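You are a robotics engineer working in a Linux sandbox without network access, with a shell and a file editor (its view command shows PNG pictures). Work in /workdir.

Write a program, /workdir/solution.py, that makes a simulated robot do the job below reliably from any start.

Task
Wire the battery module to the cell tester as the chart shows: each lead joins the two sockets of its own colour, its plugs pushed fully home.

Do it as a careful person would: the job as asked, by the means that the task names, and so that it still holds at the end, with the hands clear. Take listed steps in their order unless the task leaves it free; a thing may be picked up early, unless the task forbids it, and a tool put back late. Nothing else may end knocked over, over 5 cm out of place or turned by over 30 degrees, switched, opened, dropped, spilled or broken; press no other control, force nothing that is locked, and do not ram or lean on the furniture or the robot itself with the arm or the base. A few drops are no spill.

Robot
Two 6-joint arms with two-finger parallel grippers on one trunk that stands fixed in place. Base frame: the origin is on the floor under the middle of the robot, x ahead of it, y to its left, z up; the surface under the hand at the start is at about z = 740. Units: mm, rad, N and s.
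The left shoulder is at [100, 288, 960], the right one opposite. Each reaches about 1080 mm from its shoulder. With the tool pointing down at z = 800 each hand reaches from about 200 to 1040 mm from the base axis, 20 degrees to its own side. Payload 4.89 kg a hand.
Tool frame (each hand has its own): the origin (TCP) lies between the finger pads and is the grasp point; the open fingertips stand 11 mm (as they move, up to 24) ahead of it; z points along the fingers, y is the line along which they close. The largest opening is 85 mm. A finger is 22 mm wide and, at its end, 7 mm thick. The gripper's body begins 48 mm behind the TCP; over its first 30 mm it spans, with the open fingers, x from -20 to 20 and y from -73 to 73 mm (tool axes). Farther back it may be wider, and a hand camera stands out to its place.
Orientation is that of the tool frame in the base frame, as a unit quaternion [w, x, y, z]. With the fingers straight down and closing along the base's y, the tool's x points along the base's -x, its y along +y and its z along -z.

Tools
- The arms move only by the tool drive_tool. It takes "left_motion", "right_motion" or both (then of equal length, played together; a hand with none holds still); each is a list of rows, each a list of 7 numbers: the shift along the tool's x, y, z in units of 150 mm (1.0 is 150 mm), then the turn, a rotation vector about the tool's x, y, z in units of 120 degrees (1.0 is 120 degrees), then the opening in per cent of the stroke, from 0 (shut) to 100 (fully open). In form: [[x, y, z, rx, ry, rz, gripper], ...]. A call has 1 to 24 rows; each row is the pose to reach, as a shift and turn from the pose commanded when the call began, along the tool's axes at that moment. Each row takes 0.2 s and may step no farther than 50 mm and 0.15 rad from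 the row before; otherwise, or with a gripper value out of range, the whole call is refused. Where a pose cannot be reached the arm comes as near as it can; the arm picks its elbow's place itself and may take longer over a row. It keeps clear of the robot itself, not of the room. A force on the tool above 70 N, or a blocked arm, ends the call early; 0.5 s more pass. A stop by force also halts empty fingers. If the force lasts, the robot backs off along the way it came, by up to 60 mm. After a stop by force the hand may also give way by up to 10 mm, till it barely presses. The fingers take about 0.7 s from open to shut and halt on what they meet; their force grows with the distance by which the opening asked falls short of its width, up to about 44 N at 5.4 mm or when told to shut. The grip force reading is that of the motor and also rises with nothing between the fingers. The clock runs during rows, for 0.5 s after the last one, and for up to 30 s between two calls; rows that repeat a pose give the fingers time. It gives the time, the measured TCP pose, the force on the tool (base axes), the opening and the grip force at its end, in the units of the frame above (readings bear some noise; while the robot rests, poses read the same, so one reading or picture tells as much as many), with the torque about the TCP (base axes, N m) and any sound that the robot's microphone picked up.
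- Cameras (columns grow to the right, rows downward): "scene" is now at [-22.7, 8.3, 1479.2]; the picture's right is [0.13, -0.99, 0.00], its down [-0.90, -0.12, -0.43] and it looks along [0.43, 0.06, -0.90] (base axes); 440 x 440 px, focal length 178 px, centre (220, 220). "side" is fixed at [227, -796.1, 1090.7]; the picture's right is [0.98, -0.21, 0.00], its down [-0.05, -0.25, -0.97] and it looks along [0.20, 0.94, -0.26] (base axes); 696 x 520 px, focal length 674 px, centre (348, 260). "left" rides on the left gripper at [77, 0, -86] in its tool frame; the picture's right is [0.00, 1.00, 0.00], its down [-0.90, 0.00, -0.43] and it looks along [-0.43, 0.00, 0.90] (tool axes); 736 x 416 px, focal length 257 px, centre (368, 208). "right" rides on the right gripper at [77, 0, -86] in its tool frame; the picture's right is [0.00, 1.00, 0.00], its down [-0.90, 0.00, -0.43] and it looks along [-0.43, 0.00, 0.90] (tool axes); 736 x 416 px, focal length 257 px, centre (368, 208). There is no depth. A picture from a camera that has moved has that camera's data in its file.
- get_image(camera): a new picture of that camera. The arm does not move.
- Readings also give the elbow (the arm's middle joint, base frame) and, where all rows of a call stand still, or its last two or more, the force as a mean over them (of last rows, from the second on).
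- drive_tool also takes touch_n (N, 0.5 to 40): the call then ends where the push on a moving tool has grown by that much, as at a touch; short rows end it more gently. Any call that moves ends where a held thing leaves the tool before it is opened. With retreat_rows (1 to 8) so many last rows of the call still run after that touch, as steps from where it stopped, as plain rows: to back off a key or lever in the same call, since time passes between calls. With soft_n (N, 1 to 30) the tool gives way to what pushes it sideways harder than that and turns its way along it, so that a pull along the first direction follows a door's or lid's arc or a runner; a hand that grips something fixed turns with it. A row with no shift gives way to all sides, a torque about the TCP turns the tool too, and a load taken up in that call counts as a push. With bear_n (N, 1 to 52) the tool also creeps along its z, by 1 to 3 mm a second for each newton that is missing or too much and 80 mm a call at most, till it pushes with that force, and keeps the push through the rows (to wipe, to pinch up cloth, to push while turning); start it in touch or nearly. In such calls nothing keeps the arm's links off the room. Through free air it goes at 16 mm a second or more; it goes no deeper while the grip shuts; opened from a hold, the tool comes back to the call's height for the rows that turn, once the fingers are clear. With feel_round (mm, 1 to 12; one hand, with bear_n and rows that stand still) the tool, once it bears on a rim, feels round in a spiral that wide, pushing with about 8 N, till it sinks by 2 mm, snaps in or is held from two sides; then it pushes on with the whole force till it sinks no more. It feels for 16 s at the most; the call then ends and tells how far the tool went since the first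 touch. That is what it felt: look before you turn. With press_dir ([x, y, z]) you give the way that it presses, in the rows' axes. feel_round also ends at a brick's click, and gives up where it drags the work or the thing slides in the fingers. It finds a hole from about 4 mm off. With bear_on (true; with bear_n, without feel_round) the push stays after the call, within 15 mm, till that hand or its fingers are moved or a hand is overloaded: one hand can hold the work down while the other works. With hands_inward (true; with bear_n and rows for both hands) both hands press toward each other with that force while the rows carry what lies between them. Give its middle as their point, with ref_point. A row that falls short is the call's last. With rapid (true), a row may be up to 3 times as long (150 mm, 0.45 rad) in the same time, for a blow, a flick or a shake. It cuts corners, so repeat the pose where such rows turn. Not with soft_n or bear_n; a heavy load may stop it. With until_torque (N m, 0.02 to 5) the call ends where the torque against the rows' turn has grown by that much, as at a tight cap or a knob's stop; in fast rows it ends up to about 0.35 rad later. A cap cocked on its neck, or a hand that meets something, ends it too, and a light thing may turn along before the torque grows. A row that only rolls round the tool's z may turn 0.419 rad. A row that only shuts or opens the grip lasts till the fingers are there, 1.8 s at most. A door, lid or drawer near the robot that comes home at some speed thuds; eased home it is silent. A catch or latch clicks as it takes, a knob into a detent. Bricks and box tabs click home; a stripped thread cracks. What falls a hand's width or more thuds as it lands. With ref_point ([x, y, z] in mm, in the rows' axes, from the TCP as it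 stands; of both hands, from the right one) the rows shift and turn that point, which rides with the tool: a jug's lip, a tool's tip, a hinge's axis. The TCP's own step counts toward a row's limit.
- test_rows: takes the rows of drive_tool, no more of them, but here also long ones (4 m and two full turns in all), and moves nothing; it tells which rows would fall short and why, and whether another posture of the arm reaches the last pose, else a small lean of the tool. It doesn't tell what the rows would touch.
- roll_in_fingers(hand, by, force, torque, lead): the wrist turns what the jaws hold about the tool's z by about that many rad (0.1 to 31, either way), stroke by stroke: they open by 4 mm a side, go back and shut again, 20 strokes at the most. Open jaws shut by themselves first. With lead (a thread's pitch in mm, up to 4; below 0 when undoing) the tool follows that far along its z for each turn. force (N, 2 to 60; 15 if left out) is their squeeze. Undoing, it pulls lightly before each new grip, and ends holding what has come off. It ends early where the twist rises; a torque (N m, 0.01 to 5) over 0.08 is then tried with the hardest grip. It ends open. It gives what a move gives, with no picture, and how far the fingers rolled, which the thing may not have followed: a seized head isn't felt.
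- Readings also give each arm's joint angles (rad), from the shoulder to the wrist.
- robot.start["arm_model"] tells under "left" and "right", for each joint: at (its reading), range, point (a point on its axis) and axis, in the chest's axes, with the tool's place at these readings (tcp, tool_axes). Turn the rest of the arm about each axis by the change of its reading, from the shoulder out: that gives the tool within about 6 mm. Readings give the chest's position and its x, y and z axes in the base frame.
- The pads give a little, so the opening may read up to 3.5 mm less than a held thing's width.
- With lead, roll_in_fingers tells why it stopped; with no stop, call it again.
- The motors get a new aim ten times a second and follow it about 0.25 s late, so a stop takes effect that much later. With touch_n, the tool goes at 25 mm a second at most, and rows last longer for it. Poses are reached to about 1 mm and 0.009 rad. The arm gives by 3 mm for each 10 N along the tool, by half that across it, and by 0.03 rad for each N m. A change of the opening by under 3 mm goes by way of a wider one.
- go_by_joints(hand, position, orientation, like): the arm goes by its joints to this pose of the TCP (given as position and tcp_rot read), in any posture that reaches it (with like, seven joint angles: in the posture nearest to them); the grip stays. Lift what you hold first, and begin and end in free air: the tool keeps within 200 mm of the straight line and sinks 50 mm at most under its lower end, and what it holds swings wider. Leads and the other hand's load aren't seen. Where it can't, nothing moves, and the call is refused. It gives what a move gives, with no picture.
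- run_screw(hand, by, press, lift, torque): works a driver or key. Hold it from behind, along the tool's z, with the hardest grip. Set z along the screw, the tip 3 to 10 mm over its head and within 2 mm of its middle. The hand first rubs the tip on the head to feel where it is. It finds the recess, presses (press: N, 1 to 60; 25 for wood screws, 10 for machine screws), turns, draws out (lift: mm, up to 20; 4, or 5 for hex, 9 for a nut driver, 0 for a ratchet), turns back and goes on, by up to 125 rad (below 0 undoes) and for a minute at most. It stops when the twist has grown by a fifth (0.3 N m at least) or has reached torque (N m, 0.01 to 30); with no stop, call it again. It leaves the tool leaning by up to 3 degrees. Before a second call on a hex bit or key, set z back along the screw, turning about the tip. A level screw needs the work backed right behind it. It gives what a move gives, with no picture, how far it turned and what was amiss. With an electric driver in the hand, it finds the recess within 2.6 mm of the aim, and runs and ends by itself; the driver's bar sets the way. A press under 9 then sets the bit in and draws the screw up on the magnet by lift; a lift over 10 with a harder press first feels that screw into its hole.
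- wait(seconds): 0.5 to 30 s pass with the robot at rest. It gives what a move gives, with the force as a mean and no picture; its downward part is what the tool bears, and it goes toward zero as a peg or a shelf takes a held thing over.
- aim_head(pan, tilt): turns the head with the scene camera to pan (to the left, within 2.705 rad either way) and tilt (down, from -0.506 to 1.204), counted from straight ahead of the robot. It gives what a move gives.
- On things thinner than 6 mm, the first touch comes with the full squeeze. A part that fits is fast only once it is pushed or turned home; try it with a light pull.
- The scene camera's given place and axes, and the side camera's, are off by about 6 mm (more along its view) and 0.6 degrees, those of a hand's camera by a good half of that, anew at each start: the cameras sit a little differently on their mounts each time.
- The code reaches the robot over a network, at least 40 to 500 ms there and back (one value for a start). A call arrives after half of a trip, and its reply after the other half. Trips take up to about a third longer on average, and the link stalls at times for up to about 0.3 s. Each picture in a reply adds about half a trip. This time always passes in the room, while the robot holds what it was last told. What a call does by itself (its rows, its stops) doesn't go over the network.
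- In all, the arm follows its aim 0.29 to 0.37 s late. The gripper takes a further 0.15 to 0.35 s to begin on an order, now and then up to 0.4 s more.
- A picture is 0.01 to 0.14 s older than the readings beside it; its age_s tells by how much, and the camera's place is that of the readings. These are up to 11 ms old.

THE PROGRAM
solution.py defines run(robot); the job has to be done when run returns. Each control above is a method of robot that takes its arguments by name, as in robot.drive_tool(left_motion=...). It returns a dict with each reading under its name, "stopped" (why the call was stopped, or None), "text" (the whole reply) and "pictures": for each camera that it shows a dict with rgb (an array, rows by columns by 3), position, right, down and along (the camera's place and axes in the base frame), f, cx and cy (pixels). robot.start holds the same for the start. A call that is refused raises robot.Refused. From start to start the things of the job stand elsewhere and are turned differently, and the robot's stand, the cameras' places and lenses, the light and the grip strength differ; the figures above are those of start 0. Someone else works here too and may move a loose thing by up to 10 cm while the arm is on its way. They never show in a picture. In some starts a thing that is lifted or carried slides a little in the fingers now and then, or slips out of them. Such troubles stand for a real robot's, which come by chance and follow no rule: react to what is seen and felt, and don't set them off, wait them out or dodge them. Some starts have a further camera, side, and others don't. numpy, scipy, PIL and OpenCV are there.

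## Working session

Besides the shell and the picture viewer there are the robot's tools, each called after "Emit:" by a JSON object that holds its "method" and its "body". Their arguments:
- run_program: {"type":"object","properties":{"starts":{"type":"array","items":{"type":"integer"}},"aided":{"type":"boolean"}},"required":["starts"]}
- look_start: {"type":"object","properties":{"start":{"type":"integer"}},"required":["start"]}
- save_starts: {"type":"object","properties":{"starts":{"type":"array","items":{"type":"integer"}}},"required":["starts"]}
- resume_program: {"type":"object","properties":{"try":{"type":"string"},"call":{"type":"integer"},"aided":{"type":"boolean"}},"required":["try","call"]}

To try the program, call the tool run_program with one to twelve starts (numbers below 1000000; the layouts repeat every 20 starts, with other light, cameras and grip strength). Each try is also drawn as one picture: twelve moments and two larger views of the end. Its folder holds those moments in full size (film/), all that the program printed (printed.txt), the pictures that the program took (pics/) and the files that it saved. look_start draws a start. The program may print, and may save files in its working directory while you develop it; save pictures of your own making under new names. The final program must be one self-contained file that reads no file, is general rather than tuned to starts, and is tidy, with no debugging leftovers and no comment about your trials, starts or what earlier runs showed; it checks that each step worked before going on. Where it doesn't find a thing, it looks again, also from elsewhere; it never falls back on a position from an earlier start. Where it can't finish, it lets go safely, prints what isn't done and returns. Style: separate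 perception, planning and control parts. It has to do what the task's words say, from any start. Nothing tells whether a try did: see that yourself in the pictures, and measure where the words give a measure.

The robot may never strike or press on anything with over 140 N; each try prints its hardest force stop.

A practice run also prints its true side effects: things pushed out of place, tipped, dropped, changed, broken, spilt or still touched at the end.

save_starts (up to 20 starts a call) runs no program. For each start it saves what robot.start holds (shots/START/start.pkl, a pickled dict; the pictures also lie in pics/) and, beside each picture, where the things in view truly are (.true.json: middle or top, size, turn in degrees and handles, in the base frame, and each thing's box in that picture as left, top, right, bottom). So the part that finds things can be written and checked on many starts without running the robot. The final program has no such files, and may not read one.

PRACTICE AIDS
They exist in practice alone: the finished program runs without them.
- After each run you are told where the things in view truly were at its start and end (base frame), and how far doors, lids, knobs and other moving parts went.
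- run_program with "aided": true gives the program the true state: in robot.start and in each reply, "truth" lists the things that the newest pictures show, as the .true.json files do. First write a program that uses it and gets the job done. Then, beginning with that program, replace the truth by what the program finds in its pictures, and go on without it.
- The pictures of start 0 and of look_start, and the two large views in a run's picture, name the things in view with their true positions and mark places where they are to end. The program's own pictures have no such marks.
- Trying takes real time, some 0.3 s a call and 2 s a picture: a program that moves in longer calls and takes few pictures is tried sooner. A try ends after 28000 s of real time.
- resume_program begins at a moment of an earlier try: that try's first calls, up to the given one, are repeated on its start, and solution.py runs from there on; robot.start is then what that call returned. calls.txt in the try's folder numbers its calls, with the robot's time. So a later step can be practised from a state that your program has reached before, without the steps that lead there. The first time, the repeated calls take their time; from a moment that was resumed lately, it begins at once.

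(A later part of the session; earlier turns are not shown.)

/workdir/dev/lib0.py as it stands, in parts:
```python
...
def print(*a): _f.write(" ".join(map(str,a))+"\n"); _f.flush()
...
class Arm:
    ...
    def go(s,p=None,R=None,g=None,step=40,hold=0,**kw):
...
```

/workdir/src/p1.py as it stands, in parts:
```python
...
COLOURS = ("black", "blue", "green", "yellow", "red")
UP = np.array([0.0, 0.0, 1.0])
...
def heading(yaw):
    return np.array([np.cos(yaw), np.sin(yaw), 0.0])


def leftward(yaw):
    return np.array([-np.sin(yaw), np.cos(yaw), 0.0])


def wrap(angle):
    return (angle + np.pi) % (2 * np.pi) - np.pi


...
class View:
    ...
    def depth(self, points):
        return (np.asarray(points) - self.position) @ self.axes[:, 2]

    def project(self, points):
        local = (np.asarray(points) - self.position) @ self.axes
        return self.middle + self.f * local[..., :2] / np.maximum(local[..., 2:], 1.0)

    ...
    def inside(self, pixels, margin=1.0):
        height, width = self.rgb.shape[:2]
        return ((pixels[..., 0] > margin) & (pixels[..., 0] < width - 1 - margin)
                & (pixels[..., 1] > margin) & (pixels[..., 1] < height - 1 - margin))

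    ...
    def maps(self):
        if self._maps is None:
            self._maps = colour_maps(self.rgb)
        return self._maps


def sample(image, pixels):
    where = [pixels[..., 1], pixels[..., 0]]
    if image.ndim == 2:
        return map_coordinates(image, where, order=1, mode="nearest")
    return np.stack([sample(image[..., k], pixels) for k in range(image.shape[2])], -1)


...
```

```bash
cd /workdir; d=$(ls -d runs/* | tail -1); echo $d; sed 's/real=[0-9.]* right //; s/None \[\]//; s/rot \[[^]]*\]//' $d/out.txt | cut -c1-150
```

```text
runs/004_start0
t=1.3 real=0.6 left cmd [ 450.  450. 1050.] got [ 448.9  447.3 1049.3]  F [0.0, -0.1, -0.6] gap 85.2 0.1 
t=3.6 cmd [470.   1. 850.] got [468.2   1.1 852.4]  F [0.0, 0.5, -0.2] gap 29.7 0.0 
t=4.5 cmd [470.   1. 850.] got [468.5   0.9 852.6]  F [0.3, 0.6, -0.1] gap 29.7 0.0 
t=5.4 cmd [470.   1. 850.] got [468.5   0.9 852.6]  F [-0.3, -0.6, -0.6] gap 29.7 0.1 
t=6.3 cmd [470.    1.3 850. ] got [469.4   1.  851.3]  F [0.0, -0.4, 0.3] gap 29.7 0.1 
t=7.1 cmd [470.    1.6 850. ] got [469.4   1.  851.4]  F [0.5, 0.0, -0.4] gap 29.7 0.1 
t=8.0 cmd [470.    1.9 850. ] got [470.2   2.  850.5]  F [0.1, 0.0, -0.2] gap 29.7 0.0 
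t=8.9 cmd [470.    2.2 850. ] got [470.1   2.  850.7]  F [1.2, 0.5, 0.4] gap 29.7 0.0 
t=9.8 cmd [470.    2.5 850. ] got [470.1   1.9 850.7]  F [-0.1, 0.7, 0.3] gap 29.7 0.0 
t=10.7 cmd [470.    2.8 850. ] got [470.1   2.  850.7]  F [-0.4, -0.1, 0.5] gap 29.7 0.0 
t=11.6 cmd [470.    2.5 850. ] got [470.4   2.2 849.4]  F [0.0, 0.5, -0.6] gap 29.7 0.1 
t=12.5 cmd [470.    2.2 850. ] got [470.3   2.2 849.4]  F [-0.9, 1.0, -0.1] gap 29.7 0.0 
t=13.3 cmd [470.    1.9 850. ] got [469.1   1.6 849.7]  F [0.6, 1.0, 0.0] gap 29.7 0.0 
t=14.2 cmd [470.    1.6 850. ] got [469.1   1.6 849.6]  F [0.7, 0.0, 0.8] gap 29.7 0.0 
t=15.1 cmd [470.    1.3 850. ] got [469.3   0.9 849.8]  F [0.4, -0.3, -0.2] gap 29.7 0.0 
t=16.0 cmd [470.   1. 850.] got [470.3   0.9 849.7]  F [0.6, 0.2, -0.2] gap 29.7 0.1 
t=16.9 cmd [4.7e+02 7.0e-01 8.5e+02] got [470.3   0.9 849.7]  F [-0.3, -0.7, 0.1] gap 29.7 0.0 
t=17.8 cmd [4.7e+02 4.0e-01 8.5e+02] got [470.4   0.  849.6]  F [0.1, 0.2, -0.5] gap 29.7 0.1 
t=18.7 cmd [4.7e+02 1.0e-01 8.5e+02] got [470.4   0.  849.5]  F [0.0, -0.3, -0.5] gap 29.7 0.1 
t=19.6 cmd [4.700e+02 1.000e-01 8.503e+02] got [4.705e+02 1.000e-01 8.507e+02]  F [-0.2, -0.1, -0.2] gap 29.7 0.1 
t=20.4 cmd [4.700e+02 1.000e-01 8.506e+02] got [4.713e+02 1.000e-01 8.506e+02]  F [0.6, 0.7, 0.2] gap 29.7 0.1 
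t=21.3 cmd [4.700e+02 1.000e-01 8.509e+02] got [4.713e+02 2.000e-01 8.517e+02]  F [-0.6, -1.1, 0.0] gap 29.7 0.0 
t=22.2 cmd [4.700e+02 1.000e-01 8.512e+02] got [470.4   0.  851.8]  F [-0.8, -0.5, 0.1] gap 29.7 0.1 
t=23.1 cmd [4.700e+02 1.000e-01 8.515e+02] got [470.4   0.  851.8]  F [0.4, -0.2, 0.7] gap 29.7 0.1 
t=24.0 cmd [4.700e+02 1.000e-01 8.518e+02] got [4.692e+02 1.000e-01 8.517e+02]  F [-0.5, -0.4, 0.8] gap 29.7 0.1 
t=24.9 cmd [4.700e+02 1.000e-01 8.515e+02] got [4.692e+02 1.000e-01 8.517e+02]  F [0.1, -0.4, 0.4] gap 29.7 0.1 
t=25.8 cmd [4.700e+02 1.000e-01 8.512e+02] got [470.2   1.1 851.7]  F [0.2, -0.1, 0.3] gap 29.7 0.1 
t=26.6 cmd [4.700e+02 1.000e-01 8.509e+02] got [470.2   1.1 851.8]  F [-0.2, 0.0, 0.0] gap 29.7 0.1 
t=27.5 cmd [4.700e+02 1.000e-01 8.506e+02] got [470.    1.1 850.4]  F [-0.6, 0.0, 1.2] gap 29.7 0.0 
t=28.4 cmd [4.700e+02 1.000e-01 8.503e+02] got [470.2   0.  849.6]  F [0.0, -0.1, -0.4] gap 29.7 0.1 
t=29.3 cmd [4.7e+02 1.0e-01 8.5e+02] got [4.701e+02 2.000e-01 8.498e+02]  F [0.0, -0.2, 0.4] gap 29.7 0.1 
t=30.2 cmd [4.700e+02 1.000e-01 8.497e+02] got [4.712e+02 4.000e-01 8.488e+02]  F [0.6, 0.3, 0.4] gap 29.7 0.0 
t=31.1 cmd [4.700e+02 1.000e-01 8.494e+02] got [4.701e+02 4.000e-01 8.491e+02]  F [-0.2, 0.7, 1.0] gap 29.7 0.1 
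t=32.2 cmd [463.3   1.  791.8] got [464.1  -1.6 791.5]  F [0.2, -0.4, -0.4] gap 29.7 0.0 
t=33.1 cmd [462.6   3.6 792.2] got [463.3   2.3 792.3]  F [-0.5, -0.9, -0.1] gap 29.7 0.1 
t=34.0 cmd [462.6   2.3 791.7] got [463.4   2.3 791.1]  F [-0.3, 0.5, -0.4] gap 29.7 0.1 
t=34.8 cmd [462.6   1.  792.4] got [462.7   0.  792.4]  F [0.4, -0.4, 0.4] gap 29.7 0.1 
t=36.4 cmd [462.6   1.  767.4] got [4.627e+02 5.000e-01 7.666e+02]  F [-0.8, 1.5, 0.2] gap 29.7 0.1 
t=38.4 cmd [462.6   1.  767.4] got [4.625e+02 2.000e-01 7.675e+02]  F [0.0, 0.4, 0.0] gap 11.9 43.8 
off [  8.    0.  -21.5]
t=39.8 cmd [462.6   1.  806.4] got [ 4.629e+02 -5.000e-01  8.073e+02]  F [1.0, 0.7, 0.2] gap 11.9 43.7 
try 0 0
t=41.4 cmd [510. -28. 806.] got [509.7 -27.8 804.9]  F [-0.5, 0.6, -0.7] gap 11.9 43.8 
t=42.3 cmd [510.3 -28.2 807.1] got [509.4 -28.9 805.2]  F [-0.4, 0.5, 0.1] gap 11.9 43.7 
t=43.2 cmd [510.9 -27.3 807.9] got [510.3 -27.8 806.4]  F [-0.4, 0.4, -0.4] gap 11.9 43.7 
t=44.1 cmd [510.6 -27.5 807.5] got [510.1 -27.7 807.3]  F [-0.4, -0.1, 0.1] gap 11.9 43.6 
t=45.1 cmd [513.1 -27.5 807.5] got [512.5 -27.4 807.1]  F [-0.2, -1.5, -0.6] gap 11.9 43.7 
t=45.9 cmd [515.6 -27.5 807.5] got [514.6 -27.1 807.2]  F [0.8, 0.7, -0.7] gap 11.9 43.9 
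t=46.8 cmd [518.1 -27.5 807.5] got [516.4 -26.8 807.1]  F [0.4, 0.0, 0.9] gap 11.9 44.2 
t=47.7 cmd [520.6 -27.5 807.5] got [517.8 -27.3 807. ]  F [-3.5, -1.5, -2.2] gap 11.9 43.6 
t=48.6 cmd [523.1 -27.5 807.5] got [521.1 -28.  806.8]  F [-2.6, -2.1, -2.0] gap 11.9 43.5 
t=49.5 cmd [525.6 -27.5 807.5] got [523.2 -28.1 806.9]  F [-2.8, -0.4, -2.7] gap 11.9 43.6 
t=50.4 cmd [528.1 -27.5 807.5] got [525.2 -28.2 806.9]  F [-1.9, -0.8, -2.2] gap 11.9 44.1 
t=51.3 cmd [530.6 -27.5 807.5] got [527.8 -28.1 807.1]  F [-5.3, 1.2, -2.9] gap 11.9 43.7 
t=52.1 cmd [533.1 -27.5 807.5] got [529.  -28.2 807.3]  F [-9.2, -2.0, -1.6] gap 11.9 43.9 
t=53.0 cmd [535.6 -27.5 807.5] got [532.6 -28.  807.2]  F [-8.4, -2.4, -3.2] gap 11.9 44.6 
t=53.9 cmd [538.1 -27.5 807.5] got [534.  -28.  807.2]  F [-10.1, -2.0, -2.1] gap 11.9 43.5 
t=54.8 cmd [540.6 -27.5 807.5] got [534.1 -28.  807.3]  F [-18.1, -0.6, -0.7] gap 11.9 44.0 
t=55.7 cmd [543.1 -27.5 807.5] got [534.8 -27.6 807.2]  F [-24.1, -0.5, 2.6] gap 11.9 44.3 
t=57.9 cmd [508.1 -27.5 807.5] got [507.3 -27.2 808.2]  F [-0.2, -0.2, 0.4] gap 11.9 43.7 
try 1 0
t=58.8 cmd [510. -27. 806.] got [509.2 -27.  807. ]  F [-0.8, 0.4, 0.1] gap 11.9 44.0 
t=59.7 cmd [510.8 -27.  805. ] got [510.1 -26.8 805.9]  F [0.3, 0.0, -0.9] gap 11.9 44.0 
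t=60.7 cmd [513.3 -27.  805. ] got [512.6 -27.5 806. ]  F [0.3, 0.2, -0.1] gap 11.9 44.2 
t=61.5 cmd [515.8 -27.  805. ] got [515.4 -28.2 805. ]  F [-0.5, -0.1, -0.1] gap 11.9 43.6 
t=62.4 cmd [518.3 -27.  805. ] got [518.5 -27.8 806.3]  F [-0.6, -0.2, 1.1] gap 11.9 44.0 
t=63.3 cmd [520.8 -27.  805. ] got [520.2 -27.7 806.5]  F [-1.1, 0.7, 1.7] gap 11.9 43.7 
t=64.2 cmd [523.3 -27.  805. ] got [522.2 -27.7 806.4]  F [-1.5, -0.8, -0.1] gap 11.9 43.7 
t=65.1 cmd [525.8 -27.  805. ] got [524.3 -27.7 806.7]  F [-2.5, -1.1, 0.7] gap 11.9 43.2 
t=66.0 cmd [528.3 -27.  805. ] got [526.6 -27.6 806.5]  F [-2.2, -1.6, 2.2] gap 11.9 43.8 
t=66.9 cmd [530.8 -27.  805. ] got [528.4 -27.7 806.6]  F [-3.9, 1.1, 1.3] gap 11.9 43.7 
t=67.8 cmd [533.3 -27.  805. ] got [529.7 -27.9 806.6]  F [-9.2, 0.8, 2.2] gap 11.9 43.7 
t=68.6 cmd [535.8 -27.  805. ] got [532.6 -27.6 806.9]  F [-9.6, -2.3, 1.1] gap 11.9 44.0 
t=69.5 cmd [538.3 -27.  805. ] got [534.6 -27.4 806.8]  F [-9.2, -4.3, 2.7] gap 11.9 43.7 
t=70.4 cmd [540.8 -27.  805. ] got [534.7 -27.3 806.9]  F [-17.1, -4.3, 4.4] gap 11.9 44.1 
t=71.3 cmd [543.3 -27.  805. ] got [534.8 -27.2 807. ]  F [-27.5, -7.3, 8.0] gap 11.9 43.5 
t=73.5 cmd [508.3 -27.  805. ] got [507.7 -27.6 806. ]  F [0.1, -0.1, -0.9] gap 11.9 43.5 
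try 2 0
t=74.4 cmd [510. -26. 806.] got [508.7 -25.7 807. ]  F [0.4, 0.6, -0.2] gap 11.9 43.4 
t=75.3 cmd [511.3 -26.3 805. ] got [510.7 -26.3 805.9]  F [0.6, 0.2, 0.4] gap 11.9 43.5 
t=76.2 cmd [510.6 -26.  805.1] got [509.6 -25.7 806.1]  F [0.4, -0.4, 0.1] gap 11.9 44.3 
t=77.0 cmd [511.  -26.3 805. ] got [509.7 -25.7 806.1]  F [-1.1, 0.8, 1.0] gap 11.9 43.7 
t=78.0 cmd [513.5 -26.3 805. ] got [512.8 -26.  806.6]  F [-0.5, -1.1, 0.1] gap 11.9 44.3 
t=78.9 cmd [516.  -26.3 805. ] got [514.9 -26.6 806.9]  F [-0.5, 0.3, -0.7] gap 11.9 43.5 
t=79.8 cmd [518.5 -26.3 805. ] got [516.8 -26.5 806.8]  F [0.4, 1.5, -0.2] gap 11.9 43.8 
t=80.7 cmd [521.  -26.3 805. ] got [518.7 -26.9 806.6]  F [-2.4, -2.9, -0.1] gap 11.9 43.6 
t=81.6 cmd [523.5 -26.3 805. ] got [520.5 -26.9 806.5]  F [-2.2, -3.7, 0.8] gap 11.9 43.9 
t=82.5 cmd [526.  -26.3 805. ] got [522.7 -27.1 806.7]  F [-3.8, -2.9, -0.9] gap 11.9 44.0 
t=83.4 cmd [528.5 -26.3 805. ] got [525.8 -27.4 806.6]  F [-3.6, -3.8, 0.8] gap 11.9 44.1 
t=84.3 cmd [531.  -26.3 805. ] got [528.1 -27.1 806.6]  F [-4.4, -4.2, 1.3] gap 11.9 43.5 
t=85.2 cmd [533.5 -26.3 805. ] got [529.6 -27.5 806.7]  F [-7.2, -2.3, 1.7] gap 11.9 43.6 
t=86.0 cmd [536.  -26.3 805. ] got [532.1 -27.4 806.8]  F [-7.5, -1.7, 1.0] gap 11.9 43.8 
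t=86.9 cmd [538.5 -26.3 805. ] got [534.6 -27.5 806.8]  F [-11.3, -2.7, 1.5] gap 11.9 43.9 
t=87.8 cmd [541.  -26.3 805. ] got [534.7 -27.4 806.8]  F [-18.6, -3.0, 6.5] gap 11.9 43.8 
t=88.7 cmd [543.5 -26.3 805. ] got [534.8 -27.3 807. ]  F [-26.7, -4.4, 5.9] gap 11.9 43.7 
t=90.9 cmd [508.5 -26.3 805. ] got [507.9 -26.2 807.3]  F [0.6, -0.3, -0.6] gap 11.9 43.7 
try 3 0
t=91.8 cmd [510. -25. 806.] got [508.9 -25.1 808.3]  F [0.9, -0.3, 0.0] gap 11.9 43.7 
t=92.7 cmd [511.1 -24.9 803.7] got [510.  -24.9 805.1]  F [-0.5, 0.1, -0.2] gap 11.9 43.5 
t=93.6 cmd [511.1 -25.  804.6] got [509.8 -24.8 806. ]  F [0.8, -0.4, -0.6] gap 11.9 44.0 
t=94.6 cmd [513.6 -25.  804.6] got [511.9 -24.7 807.2]  F [0.3, 0.0, -0.4] gap 11.9 43.2 
t=95.5 cmd [516.1 -25.  804.6] got [514.7 -24.8 806.3]  F [0.3, 0.2, 0.8] gap 11.9 44.0 
t=96.3 cmd [518.6 -25.  804.6] got [516.6 -24.9 807.2]  F [-1.1, 0.2, -0.2] gap 11.9 43.8 
t=97.2 cmd [521.1 -25.  804.6] got [517.  -24.4 806.4]  F [-6.1, -0.7, 1.0] gap 11.9 43.3 
t=98.1 cmd [523.6 -25.  804.6] got [517.3 -24.5 806.6]  F [-13.3, -0.4, 2.7] gap 11.9 43.7 
t=99.0 cmd [526.1 -25.  804.6] got [517.5 -24.4 806.6]  F [-20.0, -1.0, 5.8] gap 11.9 44.6 
t=99.9 cmd [528.6 -25.  804.6] got [517.4 -24.6 807. ]  F [-25.4, 0.1, 7.4] gap 11.9 43.7 
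t=102.1 cmd [493.6 -25.  804.6] got [492.6 -25.6 807.6]  F [1.0, 0.0, -0.8] gap 11.9 43.8 
try 0 1.5
t=103.2 cmd [510.  -28.  807.5] got [509.1 -28.9 810.7]  F [-0.8, 0.1, -0.7] gap 11.9 44.6 
t=104.1 cmd [510.9 -27.1 804.3] got [510.  -27.8 807.6]  F [-0.2, 0.4, 0.1] gap 11.9 43.5 
t=105.1 cmd [513.4 -27.1 804.3] got [512.  -27.4 807.4]  F [0.7, -0.6, -0.3] gap 11.9 44.2 
t=106.0 cmd [515.9 -27.1 804.3] got [513.9 -27.2 806.5]  F [-0.2, 0.0, 0.1] gap 11.9 43.5 
t=106.8 cmd [518.4 -27.1 804.3] got [517.1 -27.5 806.9]  F [-0.7, -0.2, 0.1] gap 11.9 43.7 
t=107.7 cmd [520.9 -27.1 804.3] got [518.9 -27.6 806.7]  F [0.2, -1.2, -0.2] gap 11.9 43.5 
t=108.6 cmd [523.4 -27.1 804.3] got [521.8 -27.8 806.6]  F [-1.7, 0.9, -0.4] gap 11.9 43.5 
t=109.5 cmd [525.9 -27.1 804.3] got [523.8 -27.8 807.1]  F [-2.8, 0.5, -1.1] gap 11.9 44.1 
t=110.4 cmd [528.4 -27.1 804.3] got [525.9 -27.7 806.8]  F [-2.9, 0.1, -1.8] gap 11.9 43.9 
t=111.3 cmd [530.9 -27.1 804.3] got [528.  -27.6 806.8]  F [-3.9, 0.2, -2.6] gap 11.9 43.9 
t=112.2 cmd [533.4 -27.1 804.3] got [529.7 -27.7 806.9]  F [-8.5, -0.8, -1.3] gap 11.9 43.8 
t=113.1 cmd [535.9 -27.1 804.3] got [532.2 -27.4 806.8]  F [-8.1, -2.2, -1.9] gap 11.9 43.9 
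t=113.9 cmd [538.4 -27.1 804.3] got [534.3 -27.4 806.6]  F [-8.2, -3.5, -0.8] gap 11.9 44.1 
t=114.8 cmd [540.9 -27.1 804.3] got [534.7 -27.4 806.7]  F [-14.4, -1.8, 1.8] gap 11.9 44.0 
t=115.7 cmd [543.4 -27.1 804.3] got [534.8 -27.4 806.9]  F [-24.0, -3.3, 2.1] gap 11.9 44.0 
t=117.9 cmd [508.4 -27.1 804.3] got [506.6 -28.1 806.7]  F [0.1, 0.2, -1.1] gap 11.9 43.9 
try 0 -1.5
t=118.8 cmd [510.  -28.  804.5] got [508.7 -28.6 806.6]  F [-0.9, -0.3, 0.4] gap 11.9 44.0 
t=119.7 cmd [511.3 -27.4 802.4] got [508.4 -27.6 804.3]  F [-0.8, -0.1, 0.6] gap 11.9 43.8 
t=120.6 cmd [512.9 -27.8 802.6] got [510.6 -27.3 805.2]  F [0.4, 0.2, -0.1] gap 11.9 43.6 
t=121.5 cmd [512.3 -28.5 801.9] got [510.8 -27.3 804.1]  F [-0.6, -0.3, 1.2] gap 11.9 44.1 
t=122.5 cmd [514.8 -28.5 801.9] got [512.7 -27.  804.3]  F [-0.2, 0.6, 0.2] gap 11.9 44.0 
t=123.3 cmd [517.3 -28.5 801.9] got [515.6 -27.8 804.3]  F [0.2, -0.3, -0.7] gap 11.9 44.2 
t=124.2 cmd [519.8 -28.5 801.9] got [517.1 -28.3 804.8]  F [-2.0, 0.6, 0.6] gap 11.9 43.7 
t=125.1 cmd [522.3 -28.5 801.9] got [517.7 -28.  805.1]  F [-9.4, 0.7, 3.6] gap 11.9 43.5 
t=126.0 cmd [524.8 -28.5 801.9] got [518.  -27.9 805.4]  F [-15.1, 0.2, 4.3] gap 11.9 43.6 
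t=126.9 cmd [527.3 -28.5 801.9] got [525.1 -27.6 806.1]  F [-1.6, 0.7, 1.6] gap 11.9 43.9 
t=127.8 cmd [529.8 -28.5 801.9] got [527.6 -27.8 806.6]  F [-2.3, 1.1, 2.4] gap 11.9 43.9 
t=128.7 cmd [532.3 -28.5 801.9] got [528.2 -28.  806.4]  F [-5.6, 1.4, 2.3] gap 11.9 43.9 
t=129.6 cmd [534.8 -28.5 801.9] got [529.9 -27.7 806.5]  F [-10.6, 1.6, 6.4] gap 11.9 44.2 
t=130.4 cmd [537.3 -28.5 801.9] got [533.2 -28.1 806.7]  F [-7.4, 2.1, 4.0] gap 11.9 43.4 
t=131.3 cmd [539.8 -28.5 801.9] got [534.7 -27.6 806.7]  F [-12.3, 1.0, 4.1] gap 11.9 43.6 
t=132.2 cmd [542.3 -28.5 801.9] got [534.8 -27.7 806.7]  F [-19.7, 1.3, 7.3] gap 11.9 43.6 
t=133.1 cmd [544.8 -28.5 801.9] got [534.8 -27.6 806.8]  F [-25.5, 1.2, 11.3] gap 11.9 44.2 
t=135.3 cmd [509.8 -28.5 801.9] got [508.3 -28.3 805.3]  F [-0.3, -0.3, -0.6] gap 11.9 43.5 
```

```bash
cd /workdir; cat > dev/z.py <<'E'
import cv2,numpy as np,glob,sys
fs=sorted(glob.glob('runs/004_start0/pics/*_right.png'))[1:]
def crop(f,x,y,w,h,s):
    im=cv2.imread(f)[::-1,::-1]
    return cv2.resize(im[y:y+h,x:x+w].copy(),None,fx=s,fy=s,interpolation=cv2.INTER_CUBIC)
top=np.hstack([crop(fs[k],318,70,100,190,3) for k in (1,2,3,4,5)])
bot=np.hstack([crop(fs[k],0,0,736,416,1) for k in (4,5)])
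cv2.imwrite('dev/a.png',np.vstack([top[:,:1472],bot]))
E
python3 dev/z.py
```

```text
(no output)
```

View /workdir/dev/a.png

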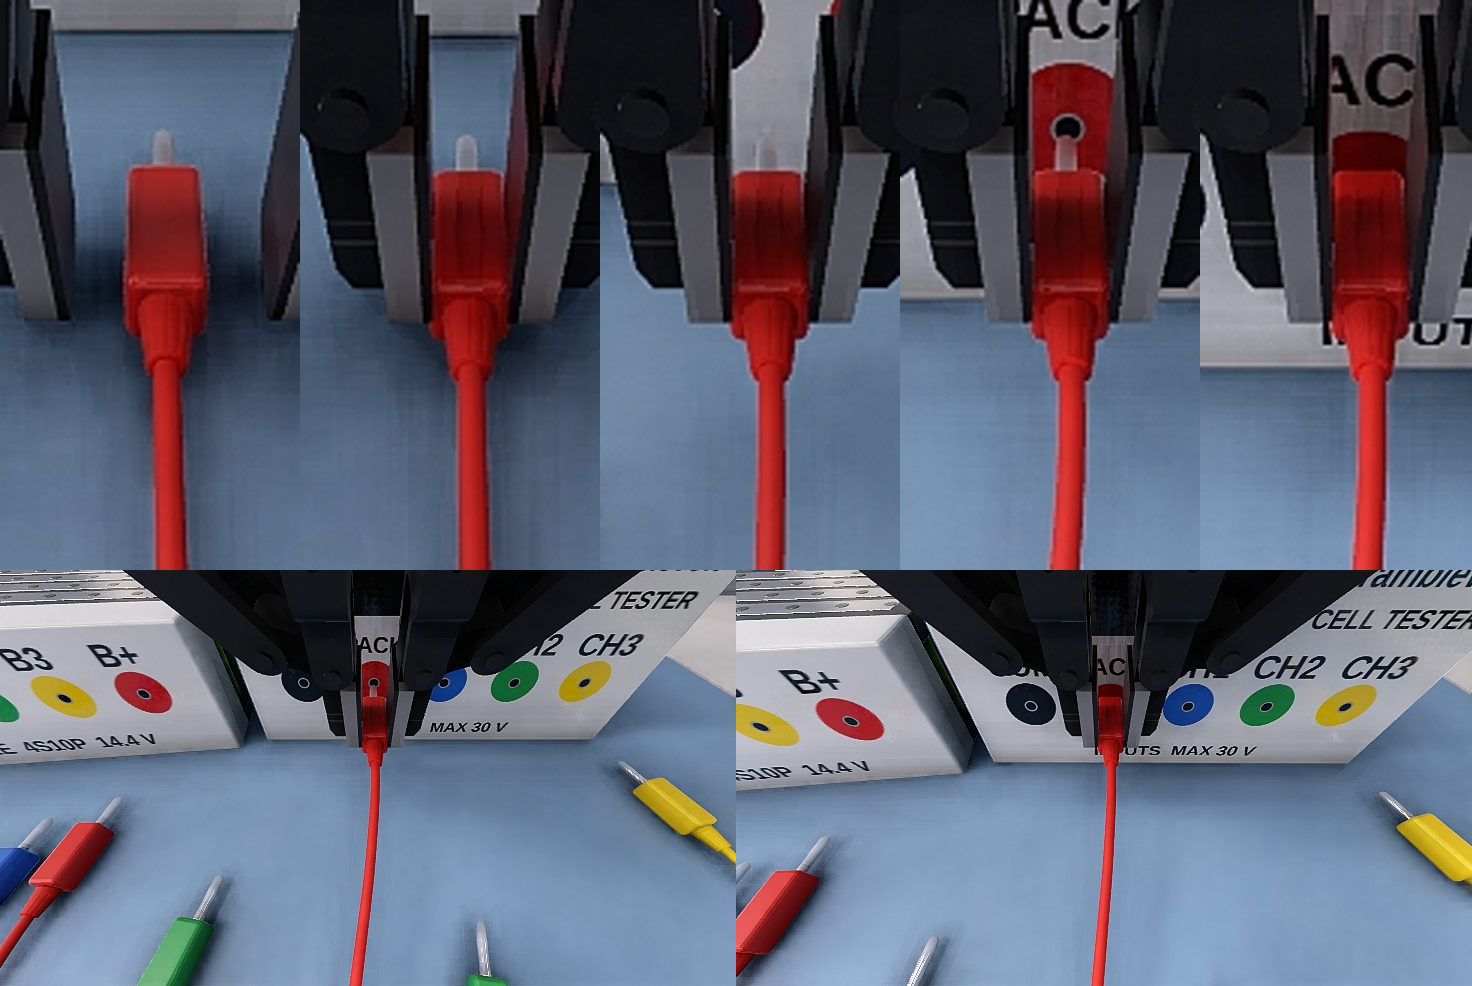

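```bash
cd /workdir; cat > src/p2.py <<'E'


BODY_HALF = np.array([14.0, 6.0, 6.0])
PIN_TIP = 33.5
RELIEF_END = -25.0


@dataclass
class Plug:
    colour: str
    centre: np.ndarray
    axes: np.ndarray
    misfit: float = 0.0

    @property
    def yaw(self):
        return float(np.arctan2(self.axes[1, 0], self.axes[0, 0]))

    @property
    def pitch(self):
        return float(np.arcsin(self.axes[2, 0]))

    def point(self, along):
        return self.centre + along * self.axes[:, 0]

    def moved(self, step):
        turn = Rotation.from_rotvec(step[3:]).as_matrix()
        return Plug(self.colour, self.centre + self.axes @ step[:3], self.axes @ turn)


def level_axes(yaw):
    return np.column_stack([heading(yaw), leftward(yaw), UP])


def rounded_box(half, radius):
    signs = np.array(list(itertools.product((-1, 1), repeat=3)))
    bulges = np.vstack([np.eye(3), (1 - np.eye(3)) / np.sqrt(2)])
    return np.vstack([signs * (half - radius + radius * bulge) for bulge in bulges])


def turned_part(*stations):
    angles = np.arange(12) * np.pi / 6
    return np.array([[x, r * np.cos(a), r * np.sin(a)] for x, r in stations for a in angles])


BODY = rounded_box(BODY_HALF, 1.2)
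RELIEF = turned_part((-14, 4.5), (RELIEF_END, 2.6))
STUB = turned_part((RELIEF_END, 1.8), (RELIEF_END - 14, 1.8))
PIN = turned_part((14, 1.8), (27, 2.0), (32, 1.5), (PIN_TIP, 0.7))


def outline_distance(view, points, pixels):
    """Signed distance in pixels to the outline of the points' convex hull; negative inside."""
    flat = view.project(points)
    hull = flat[cv2.convexHull(flat.astype(np.float32), returnPoints=False)[:, 0]]
    edges = np.roll(hull, -1, 0) - hull
    normals = edges[:, ::-1] * [1, -1] / (np.linalg.norm(edges, axis=1, keepdims=True) + 1e-9)
    return (pixels @ normals.T - np.sum(normals * hull, 1)).max(-1)


def plug_distance(view, plug, pixels, parts=(BODY, RELIEF, STUB)):
    return np.min([outline_distance(view, plug.centre + part @ plug.axes.T, pixels) for part in parts], 0)


def cover(distance, softness=0.6):
    return 0.5 - 0.5 * np.tanh(distance / (2 * softness))


def pixels_near(view, points, margin):
    flat = view.project(points)
    height, width = view.rgb.shape[:2]
    low = np.clip(np.floor(flat.min(0) - margin), 0, [width, height]).astype(int)
    high = np.clip(np.ceil(flat.max(0) + margin), 0, [width, height]).astype(int)
    return np.mgrid[low[0]:high[0], low[1]:high[1]].reshape(2, -1).T


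def gripper_mask(view, tcp, tool, gap):
    mask = np.zeros(view.rgb.shape[:2], np.uint8)
    tip = 24.0 - 13.0 * (gap / 85.0) ** 2
    for sign in (-1, 1):
        finger = [[x, sign * (gap / 2 + y), z] for x in (-12, 12)
                  for y, z in ((-0.5, tip + 1), (9, tip + 1), (-0.5, tip - 40), (16, tip - 30))]
        links = [[x, sign * y, z] for x in (-21, 21)
                 for y, z in ((gap / 2, tip - 40), (gap / 2 + 34, tip - 38), (5, -70), (75, -55))]
        for part in (finger, links):
            outline = cv2.convexHull(view.project(tcp + np.array(part) @ tool.T).astype(np.float32))
            cv2.fillConvexPoly(mask, np.round(outline).astype(np.int32), 1)
    return cv2.dilate(mask, np.ones((3, 3), np.uint8)) > 0


def plug_evidence(view, plug, margin):
    """The pixels round a plug's body, and how much each has the plug's colour."""
    scale = view.f / max(view.depth(plug.centre), 40.0)
    pixels = pixels_near(view, plug.centre + np.vstack([BODY, RELIEF]) @ plug.axes.T, margin * scale)
    pixels = pixels[plug_distance(view, plug, pixels, (BODY, RELIEF)) < margin * scale]
    pixels = pixels[~view.hidden[pixels[:, 1], pixels[:, 0]]]
    own = view.maps[plug.colour][pixels[:, 1], pixels[:, 0]]
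    other = np.max([view.maps[c][pixels[:, 1], pixels[:, 0]] for c in COLOURS
                    if c not in (plug.colour, "black")], 0)
    other = cv2.dilate(other, None).ravel() if False else other
    weight = np.clip(1 - 0.8 * other, 0, 1)
    return pixels, own, weight


def fit_plug(views, plug, spread, margins=(6.0, 3.5)):
    """Fit a plug's outline to its colour. spread: how far each of its six freedoms may go."""
    spread = np.asarray(spread, float)
    free = spread > 0
    step = np.zeros(6)
    for margin in margins:
        evidence = [(view, *plug_evidence(view, plug.moved(step), margin)) for view in views]
        if min(len(e[1]) for e in evidence) < 40:
            return None

        def residuals(x):
            step[free] = x
            trial = plug.moved(step)
            misses = [(cover(plug_distance(view, trial, pixels)) - own) * weight
                      for view, pixels, own, weight in evidence]
            return np.concatenate(misses + [x / spread[free]])

        scale = np.array([1, 1, 1, 0.05, 0.05, 0.05])[free]
        fit = least_squares(residuals, step[free], x_scale=scale, max_nfev=12, ftol=1e-3)
        step[free] = fit.x
    found = plug.moved(step)
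    misfits = []
    for view, pixels, own, weight in evidence:
        model = cover(plug_distance(view, found, pixels))
        misfits.append(np.sum(((model - own) * weight) ** 2) / max(np.sum(model * weight), 1.0))
    found.misfit = max(misfits)
    return found


ON_BENCH = (50, 50, 0, 0, 0, 2)


def plug_candidates(view, colour, bench_z):
    """Places on the bench where the colour is wider than a cable."""
    xs, ys = (np.arange(-330.0, 330.0, 1.5) + view.position[k] for k in (0, 1))
    grid = np.stack([*np.meshgrid(xs, ys, indexing="ij"), np.full((len(xs), len(ys)), bench_z + 7)], -1)
    pixels = view.project(grid).astype(np.float32)
    top = cv2.remap(view.maps[colour] * ~view.hidden, pixels[..., 0], pixels[..., 1], cv2.INTER_LINEAR)
    top[view.depth(grid) < 50] = 0
    thick = cv2.morphologyEx(top, cv2.MORPH_OPEN, cv2.getStructuringElement(cv2.MORPH_ELLIPSE, (5, 5)))
    mass = cv2.GaussianBlur(thick, (0, 0), 4.0)
    peaks = (mass == cv2.dilate(mass, np.ones((9, 9), np.uint8))) & (mass > 0.25)
    peaks &= cv2.blur(top, (33, 33)) < 0.5
    places = []
    for place in grid[peaks] - UP:
        if all(np.linalg.norm(place - other) > 8 for other in places):
            places.append(place)
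    return places


def pin_contrast(view, plug):
    """How much greyer than the blue bench the place of the pin is."""
    along = np.array([plug.point(a) for a in np.arange(22.0, 32.0, 1.5)])
    shift = plug.axes[:, 1]

    def greyness(offset):
        r, _, b = (sample(view.maps["smooth"], view.project(along + offset * shift)) + 5).T
        return np.median(np.log(r / b))

    return max(greyness(o) for o in (-1, 0, 1)) - min(greyness(-5), greyness(5))


def find_plugs(view, colour, bench_z, allowed):
    plugs = []
    for place in plug_candidates(view, colour, bench_z):
        if not allowed(place) or not view.inside(view.project(place), 6):
            continue
        scale = view.f / view.depth(place)
        pixels = pixels_near(view, place[None], 30 * scale)
        pixels = pixels[(pixels % max(1, round(scale))).sum(1) == 0]
        gain = 2 * view.maps[colour][pixels[:, 1], pixels[:, 0]] - 1
        trials = [Plug(colour, place + slide * heading(yaw), level_axes(yaw))
                  for yaw in np.radians(np.arange(0, 360, 15)) for slide in (-2, 3)]
        best = max(trials, key=lambda t: gain @ cover(plug_distance(view, t, pixels), 1.0))
        fits = [fit_plug([view], Plug(colour, place, level_axes(best.yaw + flip)), ON_BENCH)
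                for flip in (0, np.pi)]
        fits = [f for f in fits if f is not None]
        if fits:
            plugs.append(min(fits, key=lambda f: f.misfit - 0.3 * np.clip(pin_contrast(view, f), 0, 0.25)))
    kept = []
    for plug in sorted(plugs, key=lambda p: p.misfit):
        if all(np.linalg.norm(plug.centre - other.centre) > 11 for other in kept):
            kept.append(plug)
    return kept
E
cat > dev/common.py <<'E'
import pickle,time,sys,glob,json
def draw(im,v,plug,col=(255,0,255),s=1):
    for part in (BODY,RELIEF,PIN):
        h=cv2.convexHull(((v.project(plug.centre+part@plug.axes.T)+.5)*s-.5).astype(np.float32))
        cv2.polylines(im,[np.round(h*16).astype(np.int32)],True,col,1,cv2.LINE_AA,4)
E
cat > dev/t1.py <<'E'
exec(open('src/p1.py').read()+open('src/p2.py').read()+open('dev/common.py').read())
M={(3,'right'):[2.4552,0.8612,8.1558,0.0026,-0.0052,-0.003],(3,'left'):[1.0088,-0.042,0.6121,-0.0027,-0.0086,0.0035],(16,'left'):[-1.0561,0.0346,-0.0527,-0.0007,0.0028,0.0048],(16,'right'):[2.8377,1.6919,7.478,0.0008,-0.0003,-0.0004]}
out=[]
for (st,side),m in M.items():
    L=pickle.load(open(f'runs/003_start{st}/log.pkl','rb'))
    T=[t for t in json.load(open(f'shots/{st}/pics/000_scene.true.json'))['things'] if 'plug' in t['name']]
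    for k in (0,9):
        o=[o for o in L if side in o['pictures']][k]; v=View(o['pictures'][side],np.array(m)); rd=o['reading']; q=rd[side+'_tcp_rot']
        v.hidden=gripper_mask(v,np.array(rd[side+'_position']),Rotation.from_quat(q[1:]+q[:1]).as_matrix(),rd[side+'_finger_gap'])
        im=v.rgb.copy(); im[v.hidden]=im[v.hidden]//2+[60,0,0]; t0=time.time(); s=''
        for c in COLOURS:
            for p in find_plugs(v,c,740,lambda x:x[0]<(540 if st==3 else 635)):
                t=min([t for t in T if c in t['name']],key=lambda t:np.linalg.norm(p.centre-t['centre']))
                e=p.point(4.5)-t['centre']
                s+=f" {c[:3]} {e[0]:.1f},{e[1]:.1f},{np.degrees(wrap(p.yaw-np.radians(t['yaw']+90))):.0f} m{p.misfit:.2f} p{pin_contrast(v,p):.2f};"; draw(im,v,p)
        print(st,side,k,round(time.time()-t0,1),s); out.append(im[::-1,::-1])
cv2.imwrite('dev/a.png',np.vstack([np.hstack(out[i:i+2]) for i in range(0,8,2)])[...,::-1])
E
python3 dev/t1.py
```

```text
3 right 0 1.3  bla 1.1,1.0,0 m0.04 p0.29; bla 1.8,1.1,-0 m0.04 p0.26; blu 1.8,1.4,0 m0.04 p0.28; blu 1.5,0.9,1 m0.04 p0.32; gre 0.4,1.3,0 m0.09 p0.28; gre 1.2,1.1,0 m0.11 p0.21; yel 0.7,1.1,-0 m0.04 p0.24; yel 0.0,1.4,-0 m0.04 p0.27; red 1.1,1.5,-0 m0.04 p0.30; red 1.7,1.8,1 m0.04 p0.33;
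3 right 9 2.6  bla 0.2,-0.3,-0 m0.03 p0.22; bla -49.2,-586.5,-149 m0.08 p0.00; bla 7.9,-587.2,-166 m0.13 p0.02; bla -8.4,-585.0,-164 m0.14 p0.21; bla 33.6,-592.3,-180 m0.19 p-0.01; blu 0.7,0.4,-3 m0.03 p0.23; blu 0.8,0.1,-0 m0.03 p0.26; gre 0.9,1.0,0 m0.06 p0.29; gre 0.1,0.8,0 m0.08 p0.29; gre 37.6,-275.6,-148 m0.20 p0.04; yel 0.3,0.8,-0 m0.04 p0.28; yel -0.7,0.9,-0 m0.05 p0.34; red 0.9,1.0,0 m0.04 p0.31; red 0.3,1.3,1 m0.04 p0.32;
3 left 0 0.7  bla 0.6,0.1,0 m0.05 p0.25; bla 0.9,-0.7,-0 m0.06 p0.23; blu 1.0,-0.0,-0 m0.03 p0.25; blu 1.0,0.2,-0 m0.04 p0.26; gre -0.2,1.6,0 m0.07 p0.30; gre 0.6,1.2,0 m0.08 p0.26; yel 0.1,1.8,0 m0.04 p0.28; yel -0.6,2.0,-0 m0.05 p0.28; red 1.4,0.8,-0 m0.04 p0.28; red 0.4,1.5,-0 m0.04 p0.26;
3 left 9 1.6  bla 0.9,-0.1,-0 m0.02 p0.27; bla 1.2,-1.7,-2 m0.03 p0.05; bla -128.8,161.7,-39 m0.11 p0.05; blu 1.2,-0.4,-1 m0.03 p0.31; blu 1.0,0.3,0 m0.06 p0.31; gre 1.3,0.7,1 m0.07 p0.32; gre -108.3,-7.1,-160 m0.24 p0.00; gre -47.6,4.3,0 m0.56 p0.30; yel 0.7,1.1,0 m0.04 p0.32; yel -4.2,558.9,118 m0.28 p0.09; red 0.8,1.3,0 m0.04 p0.35; red 1.5,0.9,-0 m0.04 p0.33;
16 left 0 2.7  bla -0.0,-2.0,-1 m0.04 p0.23; bla 0.3,-2.1,-0 m0.06 p0.22; bla -159.2,-304.1,-58 m0.10 p0.02; bla -192.4,109.8,121 m0.14 p0.09; bla -155.3,-417.4,142 m0.16 p0.00; bla -192.6,90.4,122 m0.17 p0.02; bla -149.3,-220.8,132 m0.19 p0.01; bla -138.6,-94.1,-62 m0.21 p-0.01; bla -137.6,130.5,-59 m0.21 p0.06; bla -157.0,-379.8,-68 m0.21 p0.00; bla -139.2,-189.4,103 m0.27 p0.42; bla -131.9,-298.0,-50 m0.28 p0.35; blu -0.5,-1.3,-1 m0.04 p0.19; blu -0.9,-1.5,-1 m0.05 p0.16; gre -0.3,0.2,-0 m0.06 p0.33; gre -1.1,0.9,1 m0.06 p0.33; yel -1.8,0.9,0 m0.04 p0.27; yel -178.6,35.4,70 m0.51 p0.01; red -0.7,-0.2,-0 m0.06 p0.24; red -0.9,-0.7,-1 m0.07 p0.20;
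16 left 9 1.7  bla 0.4,-2.3,-1 m0.03 p0.23; bla 0.7,-1.7,-1 m0.03 p0.32; bla -65.6,156.7,-35 m0.37 p0.03; blu -0.3,-1.2,-1 m0.03 p0.27; blu -0.6,-1.2,-2 m0.09 p0.32; gre -0.6,1.7,1 m0.05 p0.39; gre 0.1,0.7,-0 m0.05 p0.41; yel 54.2,676.4,135 m0.26 p0.04; red -0.5,0.6,0 m0.05 p0.31; red -0.5,-0.2,-1 m0.05 p0.29;
16 right 0 2.1  bla 1.6,-2.2,-1 m0.05 p0.25; bla 1.4,-2.4,0 m0.08 p0.21; bla -153.7,-390.9,-63 m0.13 p0.00; bla -135.5,84.6,-58 m0.16 p0.13; bla -136.2,20.3,120 m0.21 p0.02; bla -143.1,-294.5,129 m0.21 p0.01; bla -136.6,-272.9,108 m0.24 p0.39; bla -136.6,-202.0,109 m0.24 p0.34; bla -143.3,-498.2,-43 m0.26 p0.05; blu 0.5,-1.3,-1 m0.04 p0.21; blu 0.9,-1.1,-1 m0.04 p0.18; blu -40.2,10.9,6 m0.49 p0.72; gre 0.6,0.4,1 m0.06 p0.35; gre 1.6,0.1,-0 m0.07 p0.25; yel 1.3,0.6,-0 m0.03 p0.25; yel 0.5,0.1,-1 m0.04 p0.23; red 0.9,-0.2,1 m0.06 p0.19; red 1.0,-0.4,-1 m0.07 p0.23;
16 right 9 2.2  bla 86.4,-602.6,-145 m0.12 p0.14; bla 108.6,-606.1,-149 m0.14 p0.02; bla 127.0,-609.6,-160 m0.19 p0.01; bla 2.3,-5.9,-5 m0.24 p0.03; blu 2.0,-2.2,-1 m0.03 p0.23; gre 2.0,-0.6,-2 m0.05 p0.33; gre 1.5,0.1,0 m0.06 p0.42; gre 74.1,-322.1,-26 m0.21 p0.00; yel 2.0,0.2,0 m0.04 p0.33; yel 1.4,-0.2,-0 m0.04 p0.33; red 2.1,-0.5,-0 m0.04 p0.27; red 1.9,-0.7,1 m0.04 p0.22;
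```

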